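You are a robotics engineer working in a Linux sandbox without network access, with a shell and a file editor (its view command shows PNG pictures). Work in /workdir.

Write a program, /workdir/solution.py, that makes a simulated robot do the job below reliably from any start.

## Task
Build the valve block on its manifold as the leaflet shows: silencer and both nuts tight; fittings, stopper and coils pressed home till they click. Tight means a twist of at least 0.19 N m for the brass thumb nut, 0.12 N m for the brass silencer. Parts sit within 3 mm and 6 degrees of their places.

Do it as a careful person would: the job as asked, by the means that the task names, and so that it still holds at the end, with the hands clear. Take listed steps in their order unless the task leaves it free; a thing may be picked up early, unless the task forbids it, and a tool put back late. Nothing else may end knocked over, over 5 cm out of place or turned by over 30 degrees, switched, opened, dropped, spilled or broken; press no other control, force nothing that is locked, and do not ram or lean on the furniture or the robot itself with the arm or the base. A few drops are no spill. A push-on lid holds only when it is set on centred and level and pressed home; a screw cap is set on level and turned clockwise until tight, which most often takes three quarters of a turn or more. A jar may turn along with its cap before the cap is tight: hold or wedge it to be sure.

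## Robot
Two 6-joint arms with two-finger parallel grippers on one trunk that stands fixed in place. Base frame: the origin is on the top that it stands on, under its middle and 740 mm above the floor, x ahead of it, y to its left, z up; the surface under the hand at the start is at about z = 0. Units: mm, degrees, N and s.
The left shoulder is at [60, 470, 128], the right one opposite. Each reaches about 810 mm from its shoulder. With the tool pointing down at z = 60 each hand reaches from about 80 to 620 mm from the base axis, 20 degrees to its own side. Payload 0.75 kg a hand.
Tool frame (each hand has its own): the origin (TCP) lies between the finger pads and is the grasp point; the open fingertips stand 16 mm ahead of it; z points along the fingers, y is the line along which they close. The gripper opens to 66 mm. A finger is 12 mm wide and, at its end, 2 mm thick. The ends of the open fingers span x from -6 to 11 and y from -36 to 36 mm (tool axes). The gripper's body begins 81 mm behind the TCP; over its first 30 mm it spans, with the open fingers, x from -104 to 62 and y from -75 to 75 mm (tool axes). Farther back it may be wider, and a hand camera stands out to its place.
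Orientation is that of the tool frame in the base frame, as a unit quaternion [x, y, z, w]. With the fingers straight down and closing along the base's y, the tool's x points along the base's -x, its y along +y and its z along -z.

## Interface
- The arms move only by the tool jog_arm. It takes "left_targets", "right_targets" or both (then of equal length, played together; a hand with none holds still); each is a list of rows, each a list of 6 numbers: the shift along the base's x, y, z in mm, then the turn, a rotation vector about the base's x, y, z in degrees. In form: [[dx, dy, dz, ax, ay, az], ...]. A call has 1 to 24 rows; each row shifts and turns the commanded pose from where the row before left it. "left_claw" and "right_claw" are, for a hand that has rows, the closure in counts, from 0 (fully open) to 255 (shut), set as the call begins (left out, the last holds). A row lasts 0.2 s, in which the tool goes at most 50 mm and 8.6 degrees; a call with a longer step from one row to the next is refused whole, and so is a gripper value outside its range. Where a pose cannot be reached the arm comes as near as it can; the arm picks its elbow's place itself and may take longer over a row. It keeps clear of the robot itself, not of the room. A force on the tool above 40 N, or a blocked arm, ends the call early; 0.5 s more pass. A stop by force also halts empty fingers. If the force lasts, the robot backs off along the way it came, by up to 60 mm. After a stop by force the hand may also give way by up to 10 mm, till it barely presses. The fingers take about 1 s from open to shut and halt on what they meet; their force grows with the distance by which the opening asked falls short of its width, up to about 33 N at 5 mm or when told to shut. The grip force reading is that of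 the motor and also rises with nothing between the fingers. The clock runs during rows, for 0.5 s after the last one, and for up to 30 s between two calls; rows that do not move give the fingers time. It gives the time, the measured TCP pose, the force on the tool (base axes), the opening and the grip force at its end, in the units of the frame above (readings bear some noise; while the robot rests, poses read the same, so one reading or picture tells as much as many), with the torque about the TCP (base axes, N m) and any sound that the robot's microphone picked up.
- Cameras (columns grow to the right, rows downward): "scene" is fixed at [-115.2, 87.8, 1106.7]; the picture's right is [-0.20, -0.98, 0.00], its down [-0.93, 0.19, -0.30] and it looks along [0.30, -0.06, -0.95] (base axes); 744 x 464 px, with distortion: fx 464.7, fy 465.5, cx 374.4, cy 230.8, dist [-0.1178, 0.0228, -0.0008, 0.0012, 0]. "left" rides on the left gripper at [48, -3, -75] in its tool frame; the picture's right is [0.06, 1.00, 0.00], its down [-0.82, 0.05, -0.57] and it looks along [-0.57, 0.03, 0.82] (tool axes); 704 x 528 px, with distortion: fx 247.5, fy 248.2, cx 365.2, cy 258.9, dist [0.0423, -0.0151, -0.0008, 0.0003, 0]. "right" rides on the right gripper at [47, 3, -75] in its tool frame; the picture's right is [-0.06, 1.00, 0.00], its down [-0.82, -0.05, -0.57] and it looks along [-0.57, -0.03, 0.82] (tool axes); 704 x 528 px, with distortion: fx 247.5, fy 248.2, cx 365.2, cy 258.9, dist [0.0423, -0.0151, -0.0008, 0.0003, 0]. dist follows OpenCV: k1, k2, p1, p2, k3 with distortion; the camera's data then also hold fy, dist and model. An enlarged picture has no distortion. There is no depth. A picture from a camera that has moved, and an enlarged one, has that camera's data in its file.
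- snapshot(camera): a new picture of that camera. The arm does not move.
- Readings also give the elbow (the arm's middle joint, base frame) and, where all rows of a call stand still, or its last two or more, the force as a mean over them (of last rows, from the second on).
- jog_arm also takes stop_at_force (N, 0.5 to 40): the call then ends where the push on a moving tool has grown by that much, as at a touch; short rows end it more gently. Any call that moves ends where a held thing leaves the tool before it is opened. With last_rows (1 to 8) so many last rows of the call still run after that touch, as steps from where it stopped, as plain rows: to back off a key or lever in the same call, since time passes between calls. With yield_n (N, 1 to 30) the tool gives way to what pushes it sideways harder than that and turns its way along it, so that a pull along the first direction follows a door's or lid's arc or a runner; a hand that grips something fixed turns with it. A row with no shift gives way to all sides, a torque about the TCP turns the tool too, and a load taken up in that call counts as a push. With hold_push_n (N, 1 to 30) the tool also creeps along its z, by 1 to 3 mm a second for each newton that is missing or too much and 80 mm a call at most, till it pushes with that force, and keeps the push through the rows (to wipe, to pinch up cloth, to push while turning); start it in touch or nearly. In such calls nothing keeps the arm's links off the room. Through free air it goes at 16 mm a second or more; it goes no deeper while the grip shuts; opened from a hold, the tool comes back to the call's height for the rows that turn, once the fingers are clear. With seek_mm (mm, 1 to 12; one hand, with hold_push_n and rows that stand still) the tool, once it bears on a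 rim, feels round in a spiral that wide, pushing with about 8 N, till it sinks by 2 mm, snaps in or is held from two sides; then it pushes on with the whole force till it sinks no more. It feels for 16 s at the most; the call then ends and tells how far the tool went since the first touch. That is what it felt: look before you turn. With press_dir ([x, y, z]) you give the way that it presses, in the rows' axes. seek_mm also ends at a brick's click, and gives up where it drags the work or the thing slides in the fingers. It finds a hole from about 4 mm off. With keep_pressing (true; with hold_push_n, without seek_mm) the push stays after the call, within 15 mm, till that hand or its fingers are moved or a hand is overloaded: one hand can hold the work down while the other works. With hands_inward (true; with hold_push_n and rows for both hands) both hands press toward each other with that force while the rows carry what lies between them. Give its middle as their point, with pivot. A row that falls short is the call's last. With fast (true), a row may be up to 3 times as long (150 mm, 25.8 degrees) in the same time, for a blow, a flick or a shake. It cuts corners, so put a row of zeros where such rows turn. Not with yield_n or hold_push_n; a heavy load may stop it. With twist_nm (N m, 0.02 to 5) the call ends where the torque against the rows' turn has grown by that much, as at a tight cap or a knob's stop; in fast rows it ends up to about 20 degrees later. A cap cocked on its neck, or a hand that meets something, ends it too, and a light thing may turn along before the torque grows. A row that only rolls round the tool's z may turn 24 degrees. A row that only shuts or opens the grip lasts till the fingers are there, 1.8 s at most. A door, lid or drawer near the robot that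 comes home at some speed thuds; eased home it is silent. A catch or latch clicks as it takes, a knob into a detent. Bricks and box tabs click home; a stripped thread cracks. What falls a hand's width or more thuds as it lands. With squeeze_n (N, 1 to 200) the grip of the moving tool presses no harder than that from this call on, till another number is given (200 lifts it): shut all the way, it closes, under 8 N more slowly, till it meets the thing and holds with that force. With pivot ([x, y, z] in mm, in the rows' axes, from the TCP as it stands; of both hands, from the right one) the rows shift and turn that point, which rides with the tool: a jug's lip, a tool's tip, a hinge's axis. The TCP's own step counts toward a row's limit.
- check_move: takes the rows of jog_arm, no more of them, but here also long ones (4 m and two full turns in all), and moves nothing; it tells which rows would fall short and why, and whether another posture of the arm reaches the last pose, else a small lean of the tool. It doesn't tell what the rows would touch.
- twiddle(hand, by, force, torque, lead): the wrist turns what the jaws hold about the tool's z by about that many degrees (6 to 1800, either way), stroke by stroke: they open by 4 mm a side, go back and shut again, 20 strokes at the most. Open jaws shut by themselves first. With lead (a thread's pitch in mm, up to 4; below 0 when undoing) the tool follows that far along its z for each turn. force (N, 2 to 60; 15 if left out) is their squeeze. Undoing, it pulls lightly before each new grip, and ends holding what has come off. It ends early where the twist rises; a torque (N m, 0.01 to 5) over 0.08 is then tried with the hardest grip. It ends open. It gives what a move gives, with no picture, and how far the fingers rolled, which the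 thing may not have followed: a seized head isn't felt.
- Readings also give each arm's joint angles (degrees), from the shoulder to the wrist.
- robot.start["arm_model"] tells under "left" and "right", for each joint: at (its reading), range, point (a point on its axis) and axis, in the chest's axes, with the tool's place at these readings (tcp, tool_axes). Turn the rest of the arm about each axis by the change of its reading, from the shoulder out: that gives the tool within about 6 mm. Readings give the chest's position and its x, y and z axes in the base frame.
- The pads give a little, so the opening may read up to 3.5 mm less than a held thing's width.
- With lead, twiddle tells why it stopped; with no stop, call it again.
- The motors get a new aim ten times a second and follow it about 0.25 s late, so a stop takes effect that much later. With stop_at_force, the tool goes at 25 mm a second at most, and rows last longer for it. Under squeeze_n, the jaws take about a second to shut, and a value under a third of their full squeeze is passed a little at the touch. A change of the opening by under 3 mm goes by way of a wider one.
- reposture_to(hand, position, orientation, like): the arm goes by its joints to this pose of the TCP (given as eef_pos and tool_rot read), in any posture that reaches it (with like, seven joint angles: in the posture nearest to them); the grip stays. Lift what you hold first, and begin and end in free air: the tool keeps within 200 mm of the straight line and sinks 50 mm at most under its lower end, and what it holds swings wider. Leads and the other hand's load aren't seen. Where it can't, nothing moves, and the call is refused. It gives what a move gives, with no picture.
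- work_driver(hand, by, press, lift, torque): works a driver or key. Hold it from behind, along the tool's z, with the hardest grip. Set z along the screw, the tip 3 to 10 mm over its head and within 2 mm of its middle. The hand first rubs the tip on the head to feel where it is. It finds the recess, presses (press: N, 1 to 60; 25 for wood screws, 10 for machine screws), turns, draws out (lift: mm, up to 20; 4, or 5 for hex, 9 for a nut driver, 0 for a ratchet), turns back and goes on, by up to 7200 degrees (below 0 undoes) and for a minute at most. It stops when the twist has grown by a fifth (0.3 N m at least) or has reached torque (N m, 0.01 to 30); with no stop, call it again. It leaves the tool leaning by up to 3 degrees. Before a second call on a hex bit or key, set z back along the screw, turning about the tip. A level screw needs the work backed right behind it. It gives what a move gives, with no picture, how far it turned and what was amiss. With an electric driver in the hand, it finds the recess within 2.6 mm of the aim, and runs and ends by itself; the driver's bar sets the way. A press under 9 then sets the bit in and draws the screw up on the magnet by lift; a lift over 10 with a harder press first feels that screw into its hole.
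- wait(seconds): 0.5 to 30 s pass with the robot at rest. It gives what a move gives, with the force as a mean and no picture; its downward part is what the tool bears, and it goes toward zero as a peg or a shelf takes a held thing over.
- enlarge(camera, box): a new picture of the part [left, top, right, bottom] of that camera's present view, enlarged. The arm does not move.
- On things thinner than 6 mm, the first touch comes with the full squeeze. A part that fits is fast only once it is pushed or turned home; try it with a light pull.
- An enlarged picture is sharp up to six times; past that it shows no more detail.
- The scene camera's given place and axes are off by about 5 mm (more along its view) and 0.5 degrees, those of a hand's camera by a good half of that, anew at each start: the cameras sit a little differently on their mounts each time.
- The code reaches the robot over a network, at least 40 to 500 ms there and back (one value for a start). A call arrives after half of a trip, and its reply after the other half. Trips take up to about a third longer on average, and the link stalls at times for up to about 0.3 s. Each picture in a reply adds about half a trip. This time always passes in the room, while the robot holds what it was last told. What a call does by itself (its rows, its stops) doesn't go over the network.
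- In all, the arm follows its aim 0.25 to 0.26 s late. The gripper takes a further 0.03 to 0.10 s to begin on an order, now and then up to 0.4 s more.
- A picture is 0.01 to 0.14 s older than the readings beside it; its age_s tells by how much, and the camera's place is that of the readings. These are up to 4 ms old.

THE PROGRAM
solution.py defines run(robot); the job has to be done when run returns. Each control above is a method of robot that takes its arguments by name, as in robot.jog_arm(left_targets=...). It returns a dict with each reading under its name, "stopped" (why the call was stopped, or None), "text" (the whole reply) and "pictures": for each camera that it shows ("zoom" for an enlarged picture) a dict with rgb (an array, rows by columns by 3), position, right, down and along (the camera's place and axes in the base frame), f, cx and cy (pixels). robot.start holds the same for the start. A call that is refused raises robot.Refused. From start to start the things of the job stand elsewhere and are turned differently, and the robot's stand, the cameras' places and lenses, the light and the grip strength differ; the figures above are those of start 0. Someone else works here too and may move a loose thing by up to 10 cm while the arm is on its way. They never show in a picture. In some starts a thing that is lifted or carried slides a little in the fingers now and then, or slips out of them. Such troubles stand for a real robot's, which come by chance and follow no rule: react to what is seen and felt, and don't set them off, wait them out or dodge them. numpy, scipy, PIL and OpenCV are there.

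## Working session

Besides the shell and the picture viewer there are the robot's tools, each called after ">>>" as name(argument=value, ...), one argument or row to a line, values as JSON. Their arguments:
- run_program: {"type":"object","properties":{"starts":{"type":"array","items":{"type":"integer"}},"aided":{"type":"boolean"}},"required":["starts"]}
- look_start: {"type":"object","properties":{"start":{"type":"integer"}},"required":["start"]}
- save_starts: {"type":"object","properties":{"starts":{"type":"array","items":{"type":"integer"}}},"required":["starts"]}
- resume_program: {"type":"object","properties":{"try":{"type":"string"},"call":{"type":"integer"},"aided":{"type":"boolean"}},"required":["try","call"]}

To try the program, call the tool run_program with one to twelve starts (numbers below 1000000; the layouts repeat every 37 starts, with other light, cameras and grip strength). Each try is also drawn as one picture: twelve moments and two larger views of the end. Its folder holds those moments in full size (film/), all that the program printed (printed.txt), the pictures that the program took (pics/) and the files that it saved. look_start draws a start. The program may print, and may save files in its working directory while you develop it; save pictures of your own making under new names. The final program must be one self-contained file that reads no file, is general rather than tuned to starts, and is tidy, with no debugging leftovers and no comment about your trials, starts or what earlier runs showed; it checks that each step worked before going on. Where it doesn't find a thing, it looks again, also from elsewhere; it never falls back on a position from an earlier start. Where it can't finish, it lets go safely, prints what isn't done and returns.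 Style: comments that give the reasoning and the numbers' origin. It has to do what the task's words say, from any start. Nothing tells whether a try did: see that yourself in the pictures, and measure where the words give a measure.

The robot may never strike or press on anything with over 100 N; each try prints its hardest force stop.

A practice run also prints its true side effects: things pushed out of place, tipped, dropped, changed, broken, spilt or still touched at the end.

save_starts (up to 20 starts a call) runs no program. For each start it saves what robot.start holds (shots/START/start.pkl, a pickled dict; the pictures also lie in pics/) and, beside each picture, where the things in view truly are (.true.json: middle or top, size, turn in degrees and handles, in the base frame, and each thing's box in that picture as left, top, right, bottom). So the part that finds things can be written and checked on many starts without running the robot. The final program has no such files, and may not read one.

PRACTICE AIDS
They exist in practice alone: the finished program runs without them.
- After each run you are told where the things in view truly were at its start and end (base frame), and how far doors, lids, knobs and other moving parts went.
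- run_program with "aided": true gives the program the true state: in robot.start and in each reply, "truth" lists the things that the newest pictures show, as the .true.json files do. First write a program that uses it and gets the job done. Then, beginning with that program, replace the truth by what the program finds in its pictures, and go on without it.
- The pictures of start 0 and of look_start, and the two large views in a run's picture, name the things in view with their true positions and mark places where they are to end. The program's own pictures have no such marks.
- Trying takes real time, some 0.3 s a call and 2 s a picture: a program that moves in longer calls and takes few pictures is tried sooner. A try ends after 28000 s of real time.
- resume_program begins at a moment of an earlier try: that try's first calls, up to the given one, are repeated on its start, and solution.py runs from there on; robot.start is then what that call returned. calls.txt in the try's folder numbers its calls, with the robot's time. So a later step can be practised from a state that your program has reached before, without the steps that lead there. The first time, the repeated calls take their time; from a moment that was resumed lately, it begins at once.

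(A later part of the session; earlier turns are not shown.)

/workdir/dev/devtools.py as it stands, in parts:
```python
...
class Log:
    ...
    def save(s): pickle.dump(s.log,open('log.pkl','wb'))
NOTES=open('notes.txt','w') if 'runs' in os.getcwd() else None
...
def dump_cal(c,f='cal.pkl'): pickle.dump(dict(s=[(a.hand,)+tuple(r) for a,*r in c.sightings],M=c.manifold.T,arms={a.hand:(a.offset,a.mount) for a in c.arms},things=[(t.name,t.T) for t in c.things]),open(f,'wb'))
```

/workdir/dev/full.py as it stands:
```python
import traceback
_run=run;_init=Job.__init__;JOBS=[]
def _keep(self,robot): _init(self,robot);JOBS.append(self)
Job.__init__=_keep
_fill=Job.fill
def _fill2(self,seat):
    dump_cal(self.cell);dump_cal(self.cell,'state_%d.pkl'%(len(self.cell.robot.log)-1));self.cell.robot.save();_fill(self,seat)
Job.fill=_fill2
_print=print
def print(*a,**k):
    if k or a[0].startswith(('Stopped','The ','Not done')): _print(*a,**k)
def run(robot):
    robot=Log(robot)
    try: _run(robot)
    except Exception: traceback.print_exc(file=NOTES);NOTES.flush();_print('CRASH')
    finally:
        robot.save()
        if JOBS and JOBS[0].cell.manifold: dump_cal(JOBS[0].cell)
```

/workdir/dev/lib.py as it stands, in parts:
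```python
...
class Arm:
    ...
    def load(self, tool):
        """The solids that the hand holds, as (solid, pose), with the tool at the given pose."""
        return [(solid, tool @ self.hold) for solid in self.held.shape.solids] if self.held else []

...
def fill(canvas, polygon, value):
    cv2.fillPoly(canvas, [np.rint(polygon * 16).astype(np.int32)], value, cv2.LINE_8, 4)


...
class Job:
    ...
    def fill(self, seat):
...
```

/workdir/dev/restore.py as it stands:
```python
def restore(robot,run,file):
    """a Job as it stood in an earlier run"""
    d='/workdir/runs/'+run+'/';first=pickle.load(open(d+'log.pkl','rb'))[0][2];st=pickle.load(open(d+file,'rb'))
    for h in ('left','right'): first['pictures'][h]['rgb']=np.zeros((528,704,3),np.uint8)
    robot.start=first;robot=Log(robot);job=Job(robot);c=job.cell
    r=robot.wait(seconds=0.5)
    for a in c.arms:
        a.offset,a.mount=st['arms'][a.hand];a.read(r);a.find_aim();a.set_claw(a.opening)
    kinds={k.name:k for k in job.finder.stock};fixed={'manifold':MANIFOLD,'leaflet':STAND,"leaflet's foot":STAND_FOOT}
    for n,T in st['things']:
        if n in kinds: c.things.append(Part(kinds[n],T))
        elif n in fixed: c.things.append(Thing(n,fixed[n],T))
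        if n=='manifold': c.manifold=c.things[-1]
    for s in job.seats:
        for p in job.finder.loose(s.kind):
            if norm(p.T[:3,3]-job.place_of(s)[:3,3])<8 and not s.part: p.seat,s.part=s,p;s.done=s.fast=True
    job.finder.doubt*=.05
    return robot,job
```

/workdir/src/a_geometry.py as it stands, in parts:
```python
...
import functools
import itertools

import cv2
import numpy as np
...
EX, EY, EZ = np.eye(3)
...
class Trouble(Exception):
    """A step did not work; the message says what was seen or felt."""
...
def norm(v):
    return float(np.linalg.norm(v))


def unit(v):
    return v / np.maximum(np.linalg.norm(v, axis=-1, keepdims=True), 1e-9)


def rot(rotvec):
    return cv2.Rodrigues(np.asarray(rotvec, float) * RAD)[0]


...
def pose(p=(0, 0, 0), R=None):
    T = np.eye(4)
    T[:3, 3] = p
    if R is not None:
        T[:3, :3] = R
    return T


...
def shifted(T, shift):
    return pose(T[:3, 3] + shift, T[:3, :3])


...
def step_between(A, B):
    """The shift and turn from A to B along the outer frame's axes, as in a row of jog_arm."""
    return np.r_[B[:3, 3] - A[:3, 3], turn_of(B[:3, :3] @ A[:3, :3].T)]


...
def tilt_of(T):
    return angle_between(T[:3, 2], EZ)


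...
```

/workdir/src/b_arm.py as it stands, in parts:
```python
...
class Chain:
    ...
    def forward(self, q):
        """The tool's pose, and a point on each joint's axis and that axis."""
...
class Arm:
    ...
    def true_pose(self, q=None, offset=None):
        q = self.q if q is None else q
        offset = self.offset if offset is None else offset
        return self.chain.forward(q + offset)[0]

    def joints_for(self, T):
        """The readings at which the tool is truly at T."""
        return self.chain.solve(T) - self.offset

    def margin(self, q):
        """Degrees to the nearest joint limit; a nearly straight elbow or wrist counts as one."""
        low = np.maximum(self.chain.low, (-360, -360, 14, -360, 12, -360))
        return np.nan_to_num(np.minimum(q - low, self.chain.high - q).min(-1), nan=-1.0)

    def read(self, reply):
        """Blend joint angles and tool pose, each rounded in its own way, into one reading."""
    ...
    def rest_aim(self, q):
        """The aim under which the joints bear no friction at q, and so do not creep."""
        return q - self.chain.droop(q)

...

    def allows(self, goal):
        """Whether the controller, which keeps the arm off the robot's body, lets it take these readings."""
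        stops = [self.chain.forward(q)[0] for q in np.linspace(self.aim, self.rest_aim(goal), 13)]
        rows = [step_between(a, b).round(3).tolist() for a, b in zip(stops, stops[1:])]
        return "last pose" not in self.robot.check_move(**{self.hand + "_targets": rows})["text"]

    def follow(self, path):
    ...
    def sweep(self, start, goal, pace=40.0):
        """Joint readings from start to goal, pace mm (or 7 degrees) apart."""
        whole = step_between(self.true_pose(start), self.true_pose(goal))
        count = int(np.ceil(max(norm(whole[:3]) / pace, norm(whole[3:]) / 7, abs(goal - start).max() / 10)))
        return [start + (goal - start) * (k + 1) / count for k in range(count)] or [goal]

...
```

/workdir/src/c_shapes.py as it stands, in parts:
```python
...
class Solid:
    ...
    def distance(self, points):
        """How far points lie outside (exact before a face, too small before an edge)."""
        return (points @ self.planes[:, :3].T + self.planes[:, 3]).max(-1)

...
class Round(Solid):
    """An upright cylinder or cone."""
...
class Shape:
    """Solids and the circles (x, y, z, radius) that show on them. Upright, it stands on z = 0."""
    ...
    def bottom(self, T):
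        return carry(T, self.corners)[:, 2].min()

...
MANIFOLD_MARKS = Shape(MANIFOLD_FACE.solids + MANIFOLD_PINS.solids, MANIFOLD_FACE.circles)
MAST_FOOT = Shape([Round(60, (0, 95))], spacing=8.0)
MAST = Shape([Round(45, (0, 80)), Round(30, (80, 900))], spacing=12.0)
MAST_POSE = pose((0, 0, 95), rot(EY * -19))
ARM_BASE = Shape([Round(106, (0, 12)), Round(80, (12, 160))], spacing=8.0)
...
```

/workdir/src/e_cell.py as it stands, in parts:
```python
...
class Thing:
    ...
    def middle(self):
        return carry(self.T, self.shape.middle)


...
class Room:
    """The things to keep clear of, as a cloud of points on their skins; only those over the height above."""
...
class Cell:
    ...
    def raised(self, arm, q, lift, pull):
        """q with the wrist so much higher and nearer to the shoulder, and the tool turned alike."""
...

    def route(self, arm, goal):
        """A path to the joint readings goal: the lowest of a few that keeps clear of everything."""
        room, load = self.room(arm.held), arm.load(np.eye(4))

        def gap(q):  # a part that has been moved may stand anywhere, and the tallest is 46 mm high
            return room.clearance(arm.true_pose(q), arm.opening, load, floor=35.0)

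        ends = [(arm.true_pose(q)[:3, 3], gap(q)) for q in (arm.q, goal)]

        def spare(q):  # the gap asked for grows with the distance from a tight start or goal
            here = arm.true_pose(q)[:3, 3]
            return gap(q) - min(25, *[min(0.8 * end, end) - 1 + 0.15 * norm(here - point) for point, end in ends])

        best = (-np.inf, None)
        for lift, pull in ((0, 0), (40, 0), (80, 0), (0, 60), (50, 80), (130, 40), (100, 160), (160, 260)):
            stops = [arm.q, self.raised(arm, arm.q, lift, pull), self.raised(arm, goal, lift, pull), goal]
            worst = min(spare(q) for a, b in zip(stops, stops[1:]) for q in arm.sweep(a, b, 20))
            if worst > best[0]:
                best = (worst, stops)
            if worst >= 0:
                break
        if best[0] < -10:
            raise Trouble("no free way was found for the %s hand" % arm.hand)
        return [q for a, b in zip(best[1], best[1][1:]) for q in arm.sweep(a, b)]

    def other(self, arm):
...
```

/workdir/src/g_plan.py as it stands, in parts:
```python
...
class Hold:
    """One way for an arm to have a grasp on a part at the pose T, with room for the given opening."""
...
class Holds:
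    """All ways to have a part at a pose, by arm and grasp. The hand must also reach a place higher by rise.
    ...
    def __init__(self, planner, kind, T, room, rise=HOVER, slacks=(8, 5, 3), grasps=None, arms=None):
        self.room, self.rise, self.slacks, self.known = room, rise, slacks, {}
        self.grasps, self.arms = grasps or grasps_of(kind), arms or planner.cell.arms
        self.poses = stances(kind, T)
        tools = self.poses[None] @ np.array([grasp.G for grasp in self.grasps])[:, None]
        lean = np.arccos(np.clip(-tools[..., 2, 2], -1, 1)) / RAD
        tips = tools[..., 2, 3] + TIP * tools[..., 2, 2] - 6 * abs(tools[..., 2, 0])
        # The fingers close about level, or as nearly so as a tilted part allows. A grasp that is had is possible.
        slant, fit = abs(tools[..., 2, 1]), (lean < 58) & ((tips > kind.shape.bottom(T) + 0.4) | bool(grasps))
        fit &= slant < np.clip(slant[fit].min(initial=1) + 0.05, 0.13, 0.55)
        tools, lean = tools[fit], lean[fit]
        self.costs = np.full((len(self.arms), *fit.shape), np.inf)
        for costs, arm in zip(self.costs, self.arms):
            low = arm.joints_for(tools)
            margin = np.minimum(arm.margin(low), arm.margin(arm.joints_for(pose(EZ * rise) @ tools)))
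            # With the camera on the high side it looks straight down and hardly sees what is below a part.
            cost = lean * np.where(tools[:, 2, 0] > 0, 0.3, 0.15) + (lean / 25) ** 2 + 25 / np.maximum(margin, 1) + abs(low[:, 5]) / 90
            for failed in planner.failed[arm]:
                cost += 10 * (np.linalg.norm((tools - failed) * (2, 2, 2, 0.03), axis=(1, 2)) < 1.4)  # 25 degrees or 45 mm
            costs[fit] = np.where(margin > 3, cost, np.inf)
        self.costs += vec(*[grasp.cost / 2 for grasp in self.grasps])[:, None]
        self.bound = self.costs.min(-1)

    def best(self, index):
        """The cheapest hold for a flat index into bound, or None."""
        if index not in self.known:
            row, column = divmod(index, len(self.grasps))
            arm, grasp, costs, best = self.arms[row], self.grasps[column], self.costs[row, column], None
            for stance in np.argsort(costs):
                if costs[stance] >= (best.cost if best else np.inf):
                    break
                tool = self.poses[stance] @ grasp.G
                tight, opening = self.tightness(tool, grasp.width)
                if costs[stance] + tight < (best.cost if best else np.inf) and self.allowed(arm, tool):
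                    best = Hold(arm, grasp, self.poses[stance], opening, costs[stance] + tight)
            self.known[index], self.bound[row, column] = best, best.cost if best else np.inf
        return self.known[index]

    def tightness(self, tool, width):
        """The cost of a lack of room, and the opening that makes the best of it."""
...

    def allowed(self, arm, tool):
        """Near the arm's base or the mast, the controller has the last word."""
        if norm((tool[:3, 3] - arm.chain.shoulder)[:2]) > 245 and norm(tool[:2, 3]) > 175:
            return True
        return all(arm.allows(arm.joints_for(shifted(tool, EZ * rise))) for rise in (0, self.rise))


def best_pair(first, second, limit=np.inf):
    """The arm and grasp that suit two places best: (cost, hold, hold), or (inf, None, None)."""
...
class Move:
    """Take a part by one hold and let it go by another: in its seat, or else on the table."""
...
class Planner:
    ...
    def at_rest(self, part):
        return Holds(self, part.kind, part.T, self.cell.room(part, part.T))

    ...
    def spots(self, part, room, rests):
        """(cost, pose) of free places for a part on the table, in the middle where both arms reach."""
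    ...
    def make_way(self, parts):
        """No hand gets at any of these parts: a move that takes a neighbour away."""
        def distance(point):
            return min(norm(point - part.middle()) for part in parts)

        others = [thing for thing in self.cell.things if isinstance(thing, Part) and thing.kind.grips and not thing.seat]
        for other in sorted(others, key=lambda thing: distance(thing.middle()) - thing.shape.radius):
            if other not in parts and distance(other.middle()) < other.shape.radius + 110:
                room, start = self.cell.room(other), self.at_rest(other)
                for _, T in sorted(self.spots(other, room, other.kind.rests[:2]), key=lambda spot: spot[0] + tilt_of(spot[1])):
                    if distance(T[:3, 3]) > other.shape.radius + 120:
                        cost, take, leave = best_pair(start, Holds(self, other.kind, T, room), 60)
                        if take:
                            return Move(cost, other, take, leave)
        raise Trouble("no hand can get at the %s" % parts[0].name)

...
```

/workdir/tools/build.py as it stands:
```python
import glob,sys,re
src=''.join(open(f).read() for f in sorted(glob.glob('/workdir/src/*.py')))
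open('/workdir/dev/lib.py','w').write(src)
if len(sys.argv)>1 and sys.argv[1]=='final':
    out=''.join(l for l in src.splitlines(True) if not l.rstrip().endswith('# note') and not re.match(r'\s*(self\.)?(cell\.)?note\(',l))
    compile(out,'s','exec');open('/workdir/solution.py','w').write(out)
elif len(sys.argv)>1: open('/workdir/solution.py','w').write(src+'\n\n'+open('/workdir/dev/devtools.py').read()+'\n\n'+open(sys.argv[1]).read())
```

```bash
cd /workdir/dev && cat calls.py; python3 calls.py 020_start12 322 330; python3 calls.py 020_start12 563 570;  python3 - <<'E'
import pickle
log=pickle.load(open('../runs/020_start12/log.pkl','rb'))
print(log[326][2]['text'][:900])
for i in range(318,325): print(i,log[i][0],log[i][2]['text'][:200])
E
```

```text
# calls.py run a b: pose, twist and stops of calls
from draw import *
import sys
R=Run(sys.argv[1])
for i in range(int(sys.argv[2]),int(sys.argv[3])+1):
    n,k,r=R.log[i]
    if 'left_opening' not in r: print(i,n);continue
    h='left' if any(x.startswith('left') for x in k) else 'right' if any(x.startswith('right') for x in k) else h
    a=R.A[h];a.read(r);T=a.true_pose();rows=np.array(k.get(h+'_targets',[[0]*6]))
    print(i,n[:4],h[0],len(rows),rows.sum(0).round(1),'claw',k.get(h+'_claw'),'o',a.opening,carry(inv(R.M),T[:3,3]).round(1),'q5 %.0f'%a.q[5],'F',a.force,'tw %.2f'%-(a.torque@T[:3,2]),r.get('heard',''),(r['stopped'] or '')[:60])
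322 check_move
323 check_move
324 check_move
325 jog_ r 21 [ -29.3 -430.   -24.9  -19.7   12.8  -44. ] claw 0 o 66.0 [ -82.7 -400.5   73.1] q5 -3 F [0.7 1.5 2.5] tw 0.01  
326 wait r 1 [0 0 0 0 0 0] claw None o 66.0 [ -82.7 -400.7   72.9] q5 -3 F [0.8 1.8 3. ] tw -0.05  
327 jog_ r 5 [ -0.3  -0.4 -19.3   0.3  -0.2   0.1] claw 0 o 66.0 [ -83.  -400.8   72.1] q5 -3 F [-1.8 -0.7  1.8] tw 0.02  
328 wait r 1 [0 0 0 0 0 0] claw None o 66.0 [ -83.  -400.7   72. ] q5 -3 F [-1.8 -0.5  1.7] tw 0.01  
329 jog_ r 1 [0. 0. 0. 0. 0. 0.] claw 0 o 66.0 [ -83.1 -400.7   71.9] q5 -3 F [-1.5  0.   1.1] tw 0.01  
330 jog_ r 6 [-0.4 -0.6 46.  -0.1 -0.2 -0.1] claw 0 o 66.0 [ -83.9 -401.8  115.6] q5 -4 F [-1.7 -0.1 -0.2] tw -0.01  
563 check_move
564 check_move
565 jog_ r 7 [  0.3   4.  -62.6   0.1  -0.3  15.3] claw 0 o 66.0 [ -86.4 -402.4   51.1] q5 4 F [ 1.6  0.5 -2.8] tw 0.09  
566 snapshot
567 enlarge
568 jog_ r 5 [  1.   -0.6 -34.2   0.1  -0.3   0.1] claw 135 o 30.8 [ -84.9 -402.9   17.1] q5 4 F [ 2.7  0.2 -1.4] tw -0.03  
569 jog_ r 5 [ 0.2  0.2 -9.7  0.   0.   0.1] claw 135 o 30.8 [ -83.8 -402.9    9.6] q5 4 F [ 2.4  2.2 -2.3] tw 0.03  
570 jog_ r 1 [0. 0. 0. 0. 0. 0.] claw 255 o 13.1 [ -83.7 -403.2    9.6] q5 4 F [ 1.4  1.2 -0.3] tw 0.04  
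time: 440.3
left_eef_pos: [317.6, 471.5, 231.3]
left_tool_rot: [0.023, 1.0, 0.0, -0.009]
left_wrist_force: [-0.3, -0.9, 0.0]
left_mean force: [-0.02, -0.3, -0.09]
left_ft_torque: [-0.03, 0.02, 0.0]
left_opening: 65.8
left_grip_force: 0.0
left_joint angles: [-0.3, -18.5, 0.0, 108.6, -0.1, 91.0, -2.9]
left_elbow: [21.7, 471.8, 432.8]
right_eef_pos: [181.6, -420.7, 96.8]
right_tool_rot: [-0.264, 0.942, -0.07, -0.193]
right_wrist_force: [0.8, 1.8, 3.0]
right_mean force: [0.12, 1.56, 3.06]
right_ft_torque: [-0.06, 0.05, -0.04]
right_opening: 66.0
right_grip_force: 0.1
right_joint angles: [27.2, -20.6, 0.0, 140.6, -3.4, 83.5, -3.1]
right_elbow: [13.5, -493.0, 430.9]
chest position: [0.1, -0.0, 128.1]
chest axes: [[1.0, 0.0, 0.0], [0.0, 1.0, 0.0], [0.0, 0.0, 1.0]]
318 enlarge 2.53 times; it has an f, cx and cy of its own
319 check_move right hand would fall short: row 12 (row 12: the arm would meet the robot's body; short by 12.0 mm and 2.0 degrees; no clear posture reaches the last pose from here)
320 check_move right hand would fall short: row 12 (row 12: the arm would meet the robot's body; short by 20.0 mm and 1.0 degrees; no clear posture reaches the last pose from here)
321 check_move right hand would fall short: row 12 (row 12: the arm would meet the robot's body; short by 11.0 mm and 2.0 degrees; no clear posture reaches the last pose from here)
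322 check_move right hand would fall short: row 12 (row 12: the arm would meet the robot's body; short by 18.0 mm and 1.0 degrees; no clear posture reaches the last pose from here)
323 check_move every row is in reach
324 check_move every row is in reach
```

```bash
cd /workdir/dev && python3 - <<'E'
import pickle,numpy as np
np.set_printoptions(suppress=True,linewidth=200,precision=1)
log=pickle.load(open('../runs/020_start12/log.pkl','rb'))
for i in (325,327,340,342,379,381,457,459): 
    n,k,r=log[i]
    print(i,n,[l for l in r['text'].split('\n') if 'reach' in l], r.get('right_eef_pos'),r.get('right_joint angles'))
print(np.array(log[325][1]['right_targets']))
print(np.array(log[324][1]['right_targets']).sum(0),np.array(log[323][1]['right_targets']).sum(0))
print(log[0][2]['arm_model']['right']['range'])
E
```

```text
325 jog_arm ["right hand out of reach, approached as far as the arm can: row 19 (row 19: the arm would meet the robot's body; short by 20.0 mm and 0.0 degrees)"] [181.7, -420.5, 97.1] [27.3, -20.6, 0.0, 140.6, -3.4, 83.5, -3.1]
327 jog_arm ["right hand out of reach, approached as far as the arm can: row 2 (row 2: the arm would meet the robot's body; short by 22.0 mm and 1.0 degrees)"] [181.2, -420.8, 96.0] [27.2, -20.3, 0.0, 140.6, -3.4, 83.4, -3.1]
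340 jog_arm ["right hand out of reach, approached as far as the arm can: row 6 (row 6: the arm would meet the robot's body; short by 8.0 mm and 4.0 degrees)"] [180.2, -426.0, 82.5] [15.8, -19.4, 0.0, 142.8, 2.8, 80.0, 9.6]
342 jog_arm ["right hand out of reach, approached as far as the arm can: row 2 (row 2: the arm would meet the robot's body; short by 6.0 mm and 3.0 degrees)"] [180.6, -426.1, 81.1] [15.0, -19.4, 0.0, 143.1, 3.3, 79.5, 9.6]
379 jog_arm ["right hand out of reach, approached as far as the arm can: row 3 (row 3: the arm would meet the robot's body; short by 20.0 mm and 1.0 degrees)"] [181.4, -427.1, 93.6] [13.9, -20.5, 0.0, 141.3, 3.6, 82.9, 11.0]
381 jog_arm ["right hand out of reach, approached as far as the arm can: row 2 (row 2: the arm would meet the robot's body; short by 17.0 mm and 0.0 degrees)"] [181.9, -427.1, 91.7] [13.8, -20.2, 0.0, 141.5, 3.6, 82.4, 11.0]
457 jog_arm ["right hand out of reach, approached as far as the arm can: row 3 (row 3: the arm would meet the robot's body; short by 20.0 mm and 0.0 degrees)"] [180.2, -427.7, 95.7] [13.7, -21.1, 0.0, 141.3, 3.6, 83.5, 11.0]
459 jog_arm ["right hand out of reach, approached as far as the arm can: row 2 (row 2: the arm would meet the robot's body; short by 19.0 mm and 0.0 degrees)"] [180.6, -427.6, 94.1] [13.7, -20.7, 0.0, 141.4, 3.7, 83.0, 11.0]
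[[  1.7   2.   25.2   0.8  -0.3   0.1]
 [ -0.4  -1.3  20.1   0.   -0.    0. ]
 [ 13.7 -21.3   0.8  -1.5   0.3  -2. ]
 [ 12.1 -22.1   0.5  -1.5   0.3  -2. ]
 [ 10.  -20.6   2.4  -1.1   0.3  -2. ]
 [  8.6 -21.    2.   -1.    0.3  -2. ]
 [  7.1 -21.4   1.6  -1.    0.4  -2. ]
 [  5.7 -21.7   1.2  -1.    0.4  -2. ]
 [  4.2 -21.8   0.8  -1.    0.4  -2. ]
 [  2.8 -21.9   0.4  -1.    0.5  -2. ]
 [  1.3 -43.6  -0.4  -1.9   1.1  -4. ]
 [ -4.3 -42.7  -2.2  -1.8   1.2  -4. ]
 [ -9.7 -41.   -3.9  -1.7   1.3  -4. ]
 [-14.7 -38.6  -5.7  -1.6   1.5  -4. ]
 [-19.3 -35.6  -7.4  -1.5   1.6  -4. ]
 [-23.4 -32.   -9.2  -1.4   1.7  -4. ]
 [-26.9 -28.  -10.9  -1.3   1.8  -4. ]
 [  1.3   0.6 -23.2  -0.5   0.6  -0.5]
 [ -1.   -0.4 -19.8   0.    0.    0. ]
 [  0.    0.    0.    0.    0.    0. ]
 [  1.9   2.3   2.7   0.6  -0.6   0.4]]
[ -29.3 -430.   -24.9  -19.7   12.9  -43.9] [ -29.3 -429.6  -70.3  -19.6   13.   -43.7]
[[-175.0, 175.0], [-104.0, 70.0], [0.0, 0.0], [2.0, 178.0], [-175.0, 175.0], [-105.0, 126.0], [-175.0, 175.0]]
```

```bash
cd /workdir && cp -r src bak/src_023 && python3 - <<'E'
import re
def sub(f,a,b):
    s=open(f).read();assert s.count(a)==1,(f,a,s.count(a));open(f,'w').write(s.replace(a,b))
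sub('src/c_shapes.py','''MAST_FOOT = Shape([Round(60, (0, 95))], spacing=8.0)
MAST = Shape([Round(45, (0, 80)), Round(30, (80, 900))], spacing=12.0)
MAST_POSE = pose((0, 0, 95), rot(EY * -19))''','''MAST_FOOT = Shape([Round(52, (0, 54)), Round(42, (54, 108))], spacing=8.0)
MAST = Shape([Round(24, (0, 900))], spacing=12.0)
MAST_POSE = pose((0, 0, 95), rot(EY * -18))''')
sub('src/b_arm.py','''    def allows(self, goal):
        """Whether the controller, which keeps the arm off the robot's body, lets it take these readings."""
        stops = [self.chain.forward(q)[0] for q in np.linspace(self.aim, self.rest_aim(goal), 13)]
        rows = [step_between(a, b).round(3).tolist() for a, b in zip(stops, stops[1:])]
        return "last pose" not in self.robot.check_move(**{self.hand + "_targets": rows})["text"]
''','''    def allows(self, stops, first=0):
        """Whether the controller, which keeps the arm off the robot's body, would let it go through these readings.

        Only the way from the stop of the index first on is judged.
        """
        aims, count = [self.aim, *map(self.rest_aim, stops)], 24 // len(stops)
        path = [self.aim] + [q for a, b in zip(aims, aims[1:]) for q in np.linspace(a, b, count + 1)[1:]]
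        tools = [self.chain.forward(q)[0] for q in path]
        rows = [step_between(a, b).round(3).tolist() for a, b in zip(tools, tools[1:])]
        text = self.robot.check_move(**{self.hand + "_targets": rows})["text"]
        return all(int(row) <= first * count for row in re.findall(r"\\d+", text.split("(")[0]))
''')
sub('src/a_geometry.py','import itertools\n','import itertools\nimport re\n')
sub('src/e_cell.py','''    def route(self, arm, goal):''','''    def toward_body(self, arm, tool):
        """The way to the mast or the arm's base, where the hand could meet one of them; else zero."""
        for axis, reach in ((np.zeros(3), 175), (arm.chain.shoulder, 245)):
            way = (axis - tool[:3, 3]) * (1, 1, 0)
            if norm(way) < reach:
                return unit(way)
        return np.zeros(3)

    def backed(self, arm, q, by):
        """q with the hand so much farther from the robot's body, if it is near that."""
        tool = arm.true_pose(q)
        found = arm.joints_for(shifted(tool, (EZ / 4 - self.toward_body(arm, tool)) * by))
        return found if self.toward_body(arm, tool).any() and arm.margin(found) > 0 else q

    def route(self, arm, goal):''')
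sub('src/e_cell.py','''        best = (-np.inf, None)
        for lift, pull in ((0, 0), (40, 0), (80, 0), (0, 60), (50, 80), (130, 40), (100, 160), (160, 260)):
            stops = [arm.q, self.raised(arm, arm.q, lift, pull), self.raised(arm, goal, lift, pull), goal]
            worst = min(spare(q) for a, b in zip(stops, stops[1:]) for q in arm.sweep(a, b, 20))
            if worst > best[0]:
                best = (worst, stops)
            if worst >= 0:
                break
        if best[0] < -10:
            raise Trouble("no free way was found for the %s hand" % arm.hand)
        return [q for a, b in zip(best[1], best[1][1:]) for q in arm.sweep(a, b)]
''','''        def near_body(path):
            return any(self.toward_body(arm, arm.true_pose(q)).any() for q in path)

        best, detours = (-10, None), ((0, 0), (40, 0), (80, 0), (0, 60), (50, 80), (130, 40), (100, 160), (160, 260))
        for (lift, pull), back in itertools.product(detours, (0, 80) if near_body([arm.q, goal]) else (0,)):
            first, last = self.backed(arm, arm.q, back), self.backed(arm, goal, back)
            stops = [arm.q, first, self.raised(arm, first, lift, pull), self.raised(arm, last, lift, pull), last, goal]
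            stops = [arm.q] + [b for a, b in zip(stops, stops[1:-1]) if b is not a and b is not goal] + [goal]
            path = [q for a, b in zip(stops, stops[1:]) for q in arm.sweep(a, b, 20)]
            worst = min(map(spare, path))
            if worst > best[0] and near_body(path) and not arm.allows(stops[1:]):
                worst = min(worst, 0) - 6
            if worst > best[0]:
                best = (worst, stops)
            if worst >= 0:
                break
        if not best[1]:
            raise Trouble("no free way was found for the %s hand" % arm.hand)
        return [q for a, b in zip(best[1], best[1][1:]) for q in arm.sweep(a, b)]
''')
sub('src/g_plan.py','''        self.room, self.rise, self.slacks, self.known = room, rise, slacks, {}
''','''        self.cell, self.room, self.rise, self.slacks, self.known = planner.cell, room, rise, slacks, {}
''')
sub('src/g_plan.py','''                tool = self.poses[stance] @ grasp.G
                tight, opening = self.tightness(tool, grasp.width)
                if costs[stance] + tight < (best.cost if best else np.inf) and self.allowed(arm, tool):
                    best = Hold(arm, grasp, self.poses[stance], opening, costs[stance] + tight)
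''','''                tool = self.poses[stance] @ grasp.G
                tight, opening = self.tightness(tool, grasp.width)
                cost = costs[stance] + tight
                if cost < limit:
                    cost += self.crowding(arm, tool)
                if cost < limit:
                    best, limit = Hold(arm, grasp, self.poses[stance], opening, cost), cost
''')
sub('src/g_plan.py','''            arm, grasp, costs, best = self.arms[row], self.grasps[column], self.costs[row, column], None
            for stance in np.argsort(costs):
                if costs[stance] >= (best.cost if best else np.inf):
                    break
''','''            arm, grasp, costs = self.arms[row], self.grasps[column], self.costs[row, column]
            best, limit = None, np.inf
            for stance in np.argsort(costs):
                if costs[stance] >= limit:
                    break
''')
sub('src/g_plan.py','''self.bound[row, column] = best, best.cost if best else np.inf''','''self.bound[row, column] = best, limit''')
sub('src/g_plan.py','''    def allowed(self, arm, tool):
        """Near the arm's base or the mast, the controller has the last word."""
        if norm((tool[:3, 3] - arm.chain.shoulder)[:2]) > 245 and norm(tool[:2, 3]) > 175:
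            return True
        return all(arm.allows(arm.joints_for(shifted(tool, EZ * rise))) for rise in (0, self.rise))
''','''    def crowding(self, arm, tool):
        """The cost of being near the robot's body, where the controller has the last word.

        The aim runs up to 4 mm ahead of the hand, and the part may turn out to lie a little nearer.
        """
        cell, toward = self.cell, self.cell.toward_body(arm, tool)
        if not toward.any():
            return 0.0
        cost = np.inf
        for spare, price in ((2, 15.0), (7, 0.0)):
            low, high = (arm.joints_for(shifted(tool, toward * spare + EZ * rise)) for rise in (0, self.rise))
            way = [cell.raised(arm, cell.backed(arm, q, 80), 80, 100) for q in (arm.q, np.nan_to_num(high))]
            if np.isnan([low, high]).any() or not arm.allows(way + [cell.backed(arm, high, 80), high, low], 3):
                break
            cost = price
        return cost
''')
sub('src/g_plan.py','''        others = [thing for thing in self.cell.things if isinstance(thing, Part) and thing.kind.grips and not thing.seat]
        for other in sorted(others, key=lambda thing: distance(thing.middle()) - thing.shape.radius):
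            if other not in parts and distance(other.middle()) < other.shape.radius + 110:
                room, start = self.cell.room(other), self.at_rest(other)
                for _, T in sorted(self.spots(other, room, other.kind.rests[:2]), key=lambda spot: spot[0] + tilt_of(spot[1])):
                    if distance(T[:3, 3]) > other.shape.radius + 120:
                        cost, take, leave = best_pair(start, Holds(self, other.kind, T, room), 60)
                        if take:
                            return Move(cost, other, take, leave)
''','''        def frees(gone):
            rest = [thing for thing in self.cell.things if thing not in gone + parts]
            ways = [Holds(self, part.kind, part.T, Room(rest, part.shape.bottom(part.T) + 2)) for part in parts]
            return any(best_pair(holds, holds, 150)[1] for holds in ways)

        others = [thing for thing in self.cell.things if isinstance(thing, Part) and thing.kind.grips and not thing.seat
                  and thing not in parts and distance(thing.middle()) < thing.shape.radius + 110]
        if others and frees(others):
            for other in sorted(others, key=lambda thing: distance(thing.middle()) - thing.shape.radius - 200 * frees([thing])):
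                room, start = self.cell.room(other), self.at_rest(other)
                for _, T in sorted(self.spots(other, room, other.kind.rests[:2]), key=lambda spot: spot[0] + tilt_of(spot[1])):
                    if distance(T[:3, 3]) > other.shape.radius + 120:
                        cost, take, leave = best_pair(start, Holds(self, other.kind, T, room), 60)
                        if take:
                            return Move(cost, other, take, leave)
''')
E
cat dev/x11.py; grep -n "^c[0-9]* .*== " runs/020_start12/notes.txt | head; ls runs/020_start12/*.pkl; sed -n 1,5p runs/020_start12/calls.txt; grep -n "" runs/020_start12/calls.txt | sed -n '320,326p'
```

```text
exec(open('/workdir/dev/restore.py').read())
def run(robot):
  try:
    robot,job=restore(robot,'020_start7','state_959.pkl');note=job.cell.note
    for seat,tipsl in ((job.seats[15],(8.5,11.5,6.5)),(job.seats[0],(13,))):
     for tips in tipsl:
      seat.thread.tips=tips;width=seat.kind.grips[0][1]
      hold,stroke=job.longest_stroke(seat,width+8);arm=hold.arm;arm.set_claw(OPEN);job.over(arm,hold.tool,seat.kind.shape.height);job.height_in(arm,seat)
      w=Wrench(arm,shifted(hold.tool,seat.part.error),stroke,width,hold.opening);arm.set_claw(hold.opening);arm.line(shifted(w.home,EZ*10),10);arm.line(w.home,4)
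      def angle():
        r=robot.snapshot(camera=arm.hand);t=r.get('truth')
        n=[x for x in t if 'nut' in str(x) ]
        return [ {k:v for k,v in x.items() if k in('turn','middle','turn_deg')} for x in n] or t
      for k,(by,pace) in enumerate(((7,2.5),(14,6),(35,6),(35,12)) if tips==8.5 else ((7,2.5),(35,6))):
        w.take();out=[]
        for i in range(int(min(70,stroke)/by)):
            tw=w.turn(by,pace)[1];out.append('%.2f(%.1f)'%(tw,norm(w.walk())))
            if k==0 and tips==8.5 and i in (0,2,5,9): note('  angle',i,angle())
            if norm(w.walk())>5: break
        note(seat.name,tips,by,pace,*out,'idle',np.mean(w.idle))
      w.let_go();arm.rise(HOVER);arm.grip(OPEN)
  except Exception:
    import traceback;traceback.print_exc(file=NOTES);NOTES.flush()
  robot.save()
139:c127 t136 cpu28 == silencer silencer @(34.9 -118.9 -1.0 h-0 t0) right lean 5.00 w 23.60 cost 13.46 home
159:c273 t362 cpu30 == fitting 1 fitting @(341.2 -231.8 -1.4 h-0 t0) right lean 0.00 w 15 cost 1.56 home
172:c294 t394 cpu31 == fitting 2 fitting @(311.7 -439.4 -1.5 h0 t0) right lean 0.00 w 15 cost 1.53 home
185:c324 t433 cpu33 == fitting 3 fitting @(170.1 -424.5 -0.5 h0 t0) right lean 25.00 w 15 cost 35.35 home
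187:c339 t446 cpu33 == fitting 3 fitting @(170.1 -424.5 -0.5 h0 t0) right lean 25.00 w 15 cost 36.61 home
189:c378 t457 cpu34 == fitting 3 fitting @(170.1 -424.5 -0.5 h0 t0) right lean 25.00 w 15 cost 46.61 home
191:c456 t469 cpu35 == fitting 3 fitting @(170.1 -424.5 -0.5 h0 t0) right lean 25.00 w 15 cost 56.61 home
193:c564 t484 cpu37 == fitting 3 fitting @(170.1 -424.5 -0.5 h0 t0) right lean 25.00 w 15 cost 75.35 home
206:c637 t524 cpu41 == stopper blanking block @(95.8 -37.2 -0.2 h45 t1) right lean 10.00 w 56 cost 14.41 @(350.0 -90.0 0.0 h-90 t0)
runs/020_start12/cal.pkl
runs/020_start12/log.pkl
runs/020_start12/state_103.pkl
runs/020_start12/state_273.pkl
runs/020_start12/state_294.pkl
runs/020_start12/state_318.pkl
runs/020_start12/state_585.pkl
1 2.3 s jog_arm
2 2.4 s snapshot
3 6.7 s jog_arm
4 6.8 s enlarge
5 12.2 s jog_arm
320:320 433.7 s check_move
321:321 433.8 s check_move
322:322 433.9 s check_move
323:323 434.0 s check_move
324:324 434.1 s check_move
325:325 438.7 s jog_arm
326:326 440.3 s wait
```

```bash
cd /workdir && cat > tools/sub.py <<'E'
def sub(f,a,b):
    f='/workdir/src/'+f+'.py';s=open(f).read();assert s.count(a)==1,(f,a,s.count(a));open(f,'w').write(s.replace(a,b))
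E
cd tools && python3 - <<'E'
from sub import sub
sub('g_plan','''            way = [cell.raised(arm, cell.backed(arm, q, 80), 80, 100) for q in (arm.q, np.nan_to_num(high))]
            if np.isnan([low, high]).any() or not arm.allows(way + [cell.backed(arm, high, 80), high, low], 3):
                break
''','''            if np.isnan([low, high]).any():
                break
            first, last = (cell.backed(arm, q, 80) for q in (arm.q, high))
            if not arm.allows([cell.raised(arm, first, 80, 100), cell.raised(arm, last, 80, 100), last, high, low], 3):
                break
''')
E
cd /workdir && cat > tools/res.sh <<'E'
#!/bin/bash
# res.sh RUN_startN STATE NSEATS : build a program that goes on from a dumped state
cat > /workdir/dev/res.py <<X
exec(open('/workdir/dev/restore.py').read())
def run(robot):
  try:
    robot,job=restore(robot,'$1','state_$2.pkl')
    for seat in [s for s in job.seats if not s.done][:$3]:
        dump_cal(job.cell);job.fill(seat)
  except Exception:
    import traceback;traceback.print_exc(file=NOTES);NOTES.flush()
  robot.save();dump_cal(job.cell)
X
cd /workdir && python3 tools/build.py dev/res.py
E
chmod +x tools/res.sh; tools/res.sh 020_start12 318 2
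```

```text
(no output)
```

>>> resume_program(
  try="020_start12",
  call=318,
)

```text
start 12: the program ran to its end; ended at 522 s after 126 calls; force stops 0; side effects: none; picture: runs/024_start12/film.png
truly, at the start (base frame, mm): orange seal plate middle [337.0, 32.0, 4.0], turned 153.0 degrees; orange seal plate middle [234.0, 458.0, 4.0], turned -98.0 degrees; orange seal plate middle [268.0, 274.0, 4.0], turned -111.0 degrees; orange seal plate middle [68.0, 80.0, 4.0], turned -139.0 degrees; blue valve middle [179.0, 276.0, 23.0], turned 29.0 degrees; green valve middle [12.0, 274.0, 23.0], turned -150.0 degrees; yellow valve middle [181.0, 378.0, 23.0], turned -116.0 degrees; white blanking block middle [94.0, -39.0, 14.0], turned -45.0 degrees; clamping strap middle [358.0, 243.0, 5.0], turned -91.0 degrees; black coil middle [303.0, -173.0, 13.0], turned -166.0 degrees; black coil middle [108.0, -150.0, 13.0], turned -3.0 degrees; black coil middle [241.0, -308.0, 13.0], turned 129.0 degrees; brass thumb nut middle [415.0, -3.0, 9.0], turned 127.0 degrees; brass thumb nut middle [9.0, -246.0, 9.0], turned 102.0 degrees; blue air fitting middle [315.0, -438.0, 16.0], turned 42.0 degrees; blue air fitting middle [174.0, -425.0, 16.0], turned 172.0 degrees
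truly, at the end (base frame, mm): orange seal plate middle [337.0, 32.0, 4.0], turned 153.0 degrees; orange seal plate middle [234.0, 458.0, 4.0], turned -98.0 degrees; orange seal plate middle [268.0, 274.0, 4.0], turned -111.0 degrees; orange seal plate middle [68.0, 80.0, 4.0], turned -139.0 degrees; blue valve middle [179.0, 276.0, 23.0], turned 29.0 degrees; green valve middle [12.0, 274.0, 23.0], turned -150.0 degrees; yellow valve middle [181.0, 378.0, 23.0], turned -116.0 degrees; white blanking block middle [94.0, -39.0, 14.0], turned -45.0 degrees; clamping strap middle [358.0, 243.0, 5.0], turned -91.0 degrees; black coil middle [303.0, -173.0, 13.0], turned -166.0 degrees; black coil middle [108.0, -150.0, 13.0], turned -3.0 degrees; black coil middle [241.0, -308.0, 13.0], turned 129.0 degrees; brass thumb nut middle [415.0, -3.0, 9.0], turned 127.0 degrees; brass thumb nut middle [9.0, -246.0, 9.0], turned 102.0 degrees; blue air fitting middle [213.0, 1.0, 32.0], turned 115.0 degrees; blue air fitting middle [213.0, -41.0, 32.0], turned -173.0 degrees
```

```bash
cd /workdir && cut -c1-220 runs/024_start12/notes.txt | grep -v " try \|blob"; cat runs/024_start12/printed.txt
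```

```text
c54 t434 cpu1 == fitting 3 fitting @(170.1 -424.5 -0.5 h0 t0) right lean 25.00 w 15 cost 50.35 home
c58 t445 cpu2 pinpoint fitting 0.96 0.97 @(170.1 -424.7 -0.1 h-0 t0) [-0.02 -0.27  0.47  0.06 -0.15  0.  ]
c61 t450 cpu2 gripped fitting [ 0.43  0.31 -0.99] 13.10 21.20
c66 t457 cpu2 in hand fitting 0.89 115 [ 0.02  0.42  0.09 -0.22  0.03 -0.21] 13.10
c66 t457 cpu2 sight 0.94 52 [-0.04  0.33 -0.21  0.02 -0.   -0.12]
c68 t461 cpu2 centred [ 0.34  1.28 14.97  0.53  0.04 -0.05]
c70 t463 cpu2 felt True [ 0.11  0.05  4.43 -0.45  0.42 -0.03] tool [-0.11 -0.01 -0.05] 0 [-0.5 -0.7  7.9]
c71 t464 cpu2 sunk [-0.28 -0.56  0.36 -0.19  0.21 -0.09]
c72 t464 cpu2 in hand fitting 0.76 134 [ 0.07  0.03 -0.16 -0.07 -0.06 -0.07] 13.10
c72 t464 cpu2 before release [ 0.24 -0.77  1.   -0.05  0.14 -0.03]
c73 t466 cpu2 pressed [-0.36 -0.2  -0.49  0.05  0.13 -0.03] snap
c78 t471 cpu2 sight 0.95 171 [-0.03  0.22  0.13  0.16 -0.   -0.13]
c78 t471 cpu3 height fitting 3 0.94 95 0.00 [-0.05 -0.4  -0.67 -0.65  0.05  0.  ]
c96 t471 cpu3 == stopper stopper @(-34.5 -67.9 -1.2 h0 t0) right lean 20.00 w 15 cost 36.69 home
c102 t487 cpu4 pinpoint stopper 0.89 0.95 @(-32.0 -68.7 -1.9 h0 t0) [ 2.58 -0.81 -0.72 -0.13  0.06 -0.  ]
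c105 t492 cpu4 gripped stopper [-1.25  0.56 -0.87] 13.70 22.00
c113 t507 cpu4 in hand stopper 0.79 184 [-1.    0.47 -0.9  -0.39  0.01 -0.27] 13.70
c113 t507 cpu4 sight 0.85 98 [-0.24  0.29 -0.35  0.12 -0.08 -0.09]
c115 t511 cpu4 centred [ 0.88  1.34 14.87  0.36 -0.11 -0.11]
c117 t513 cpu4 felt True [ 0.26  0.51  4.14 -0.64 -0.08  0.24] tool [-0.36  0.43 -0.14] 0 [0.4 0.3 8. ]
c118 t514 cpu4 sunk [ 0.13  0.18  2.34 -0.38  0.02  0.32]
c119 t514 cpu5 in hand stopper 0.76 243 [ 0.04  0.   -0.11  0.13 -0.08  0.11] 13.70
c119 t514 cpu5 before release [ 0.2   0.22  2.94 -0.5  -0.1   0.23]
c121 t516 cpu5 pressed [-0.03 -0.25 -0.56 -0.77 -0.51  0.66] snap
c126 t522 cpu5 sight 0.84 158 [-0.34  0.32 -0.07  0.24 -0.04 -0.13]
c126 t522 cpu5 height stopper 0.83 155 0.00 [ 0.49 -0.02 -1.15  0.04 -0.92  0.  ]
```

```bash
cd /workdir && python3 tools/build.py dev/full.py && cat dev/sum.sh
```

```text
#!/bin/bash
# sum.sh run: the moves and troubles
grep -h " == \|TROUBLE\|Traceback\|Error" /workdir/runs/$1/notes.txt | sed 's/ cpu[0-9]*//; s/\.00//g' | cut -c1-${2:-150}
```

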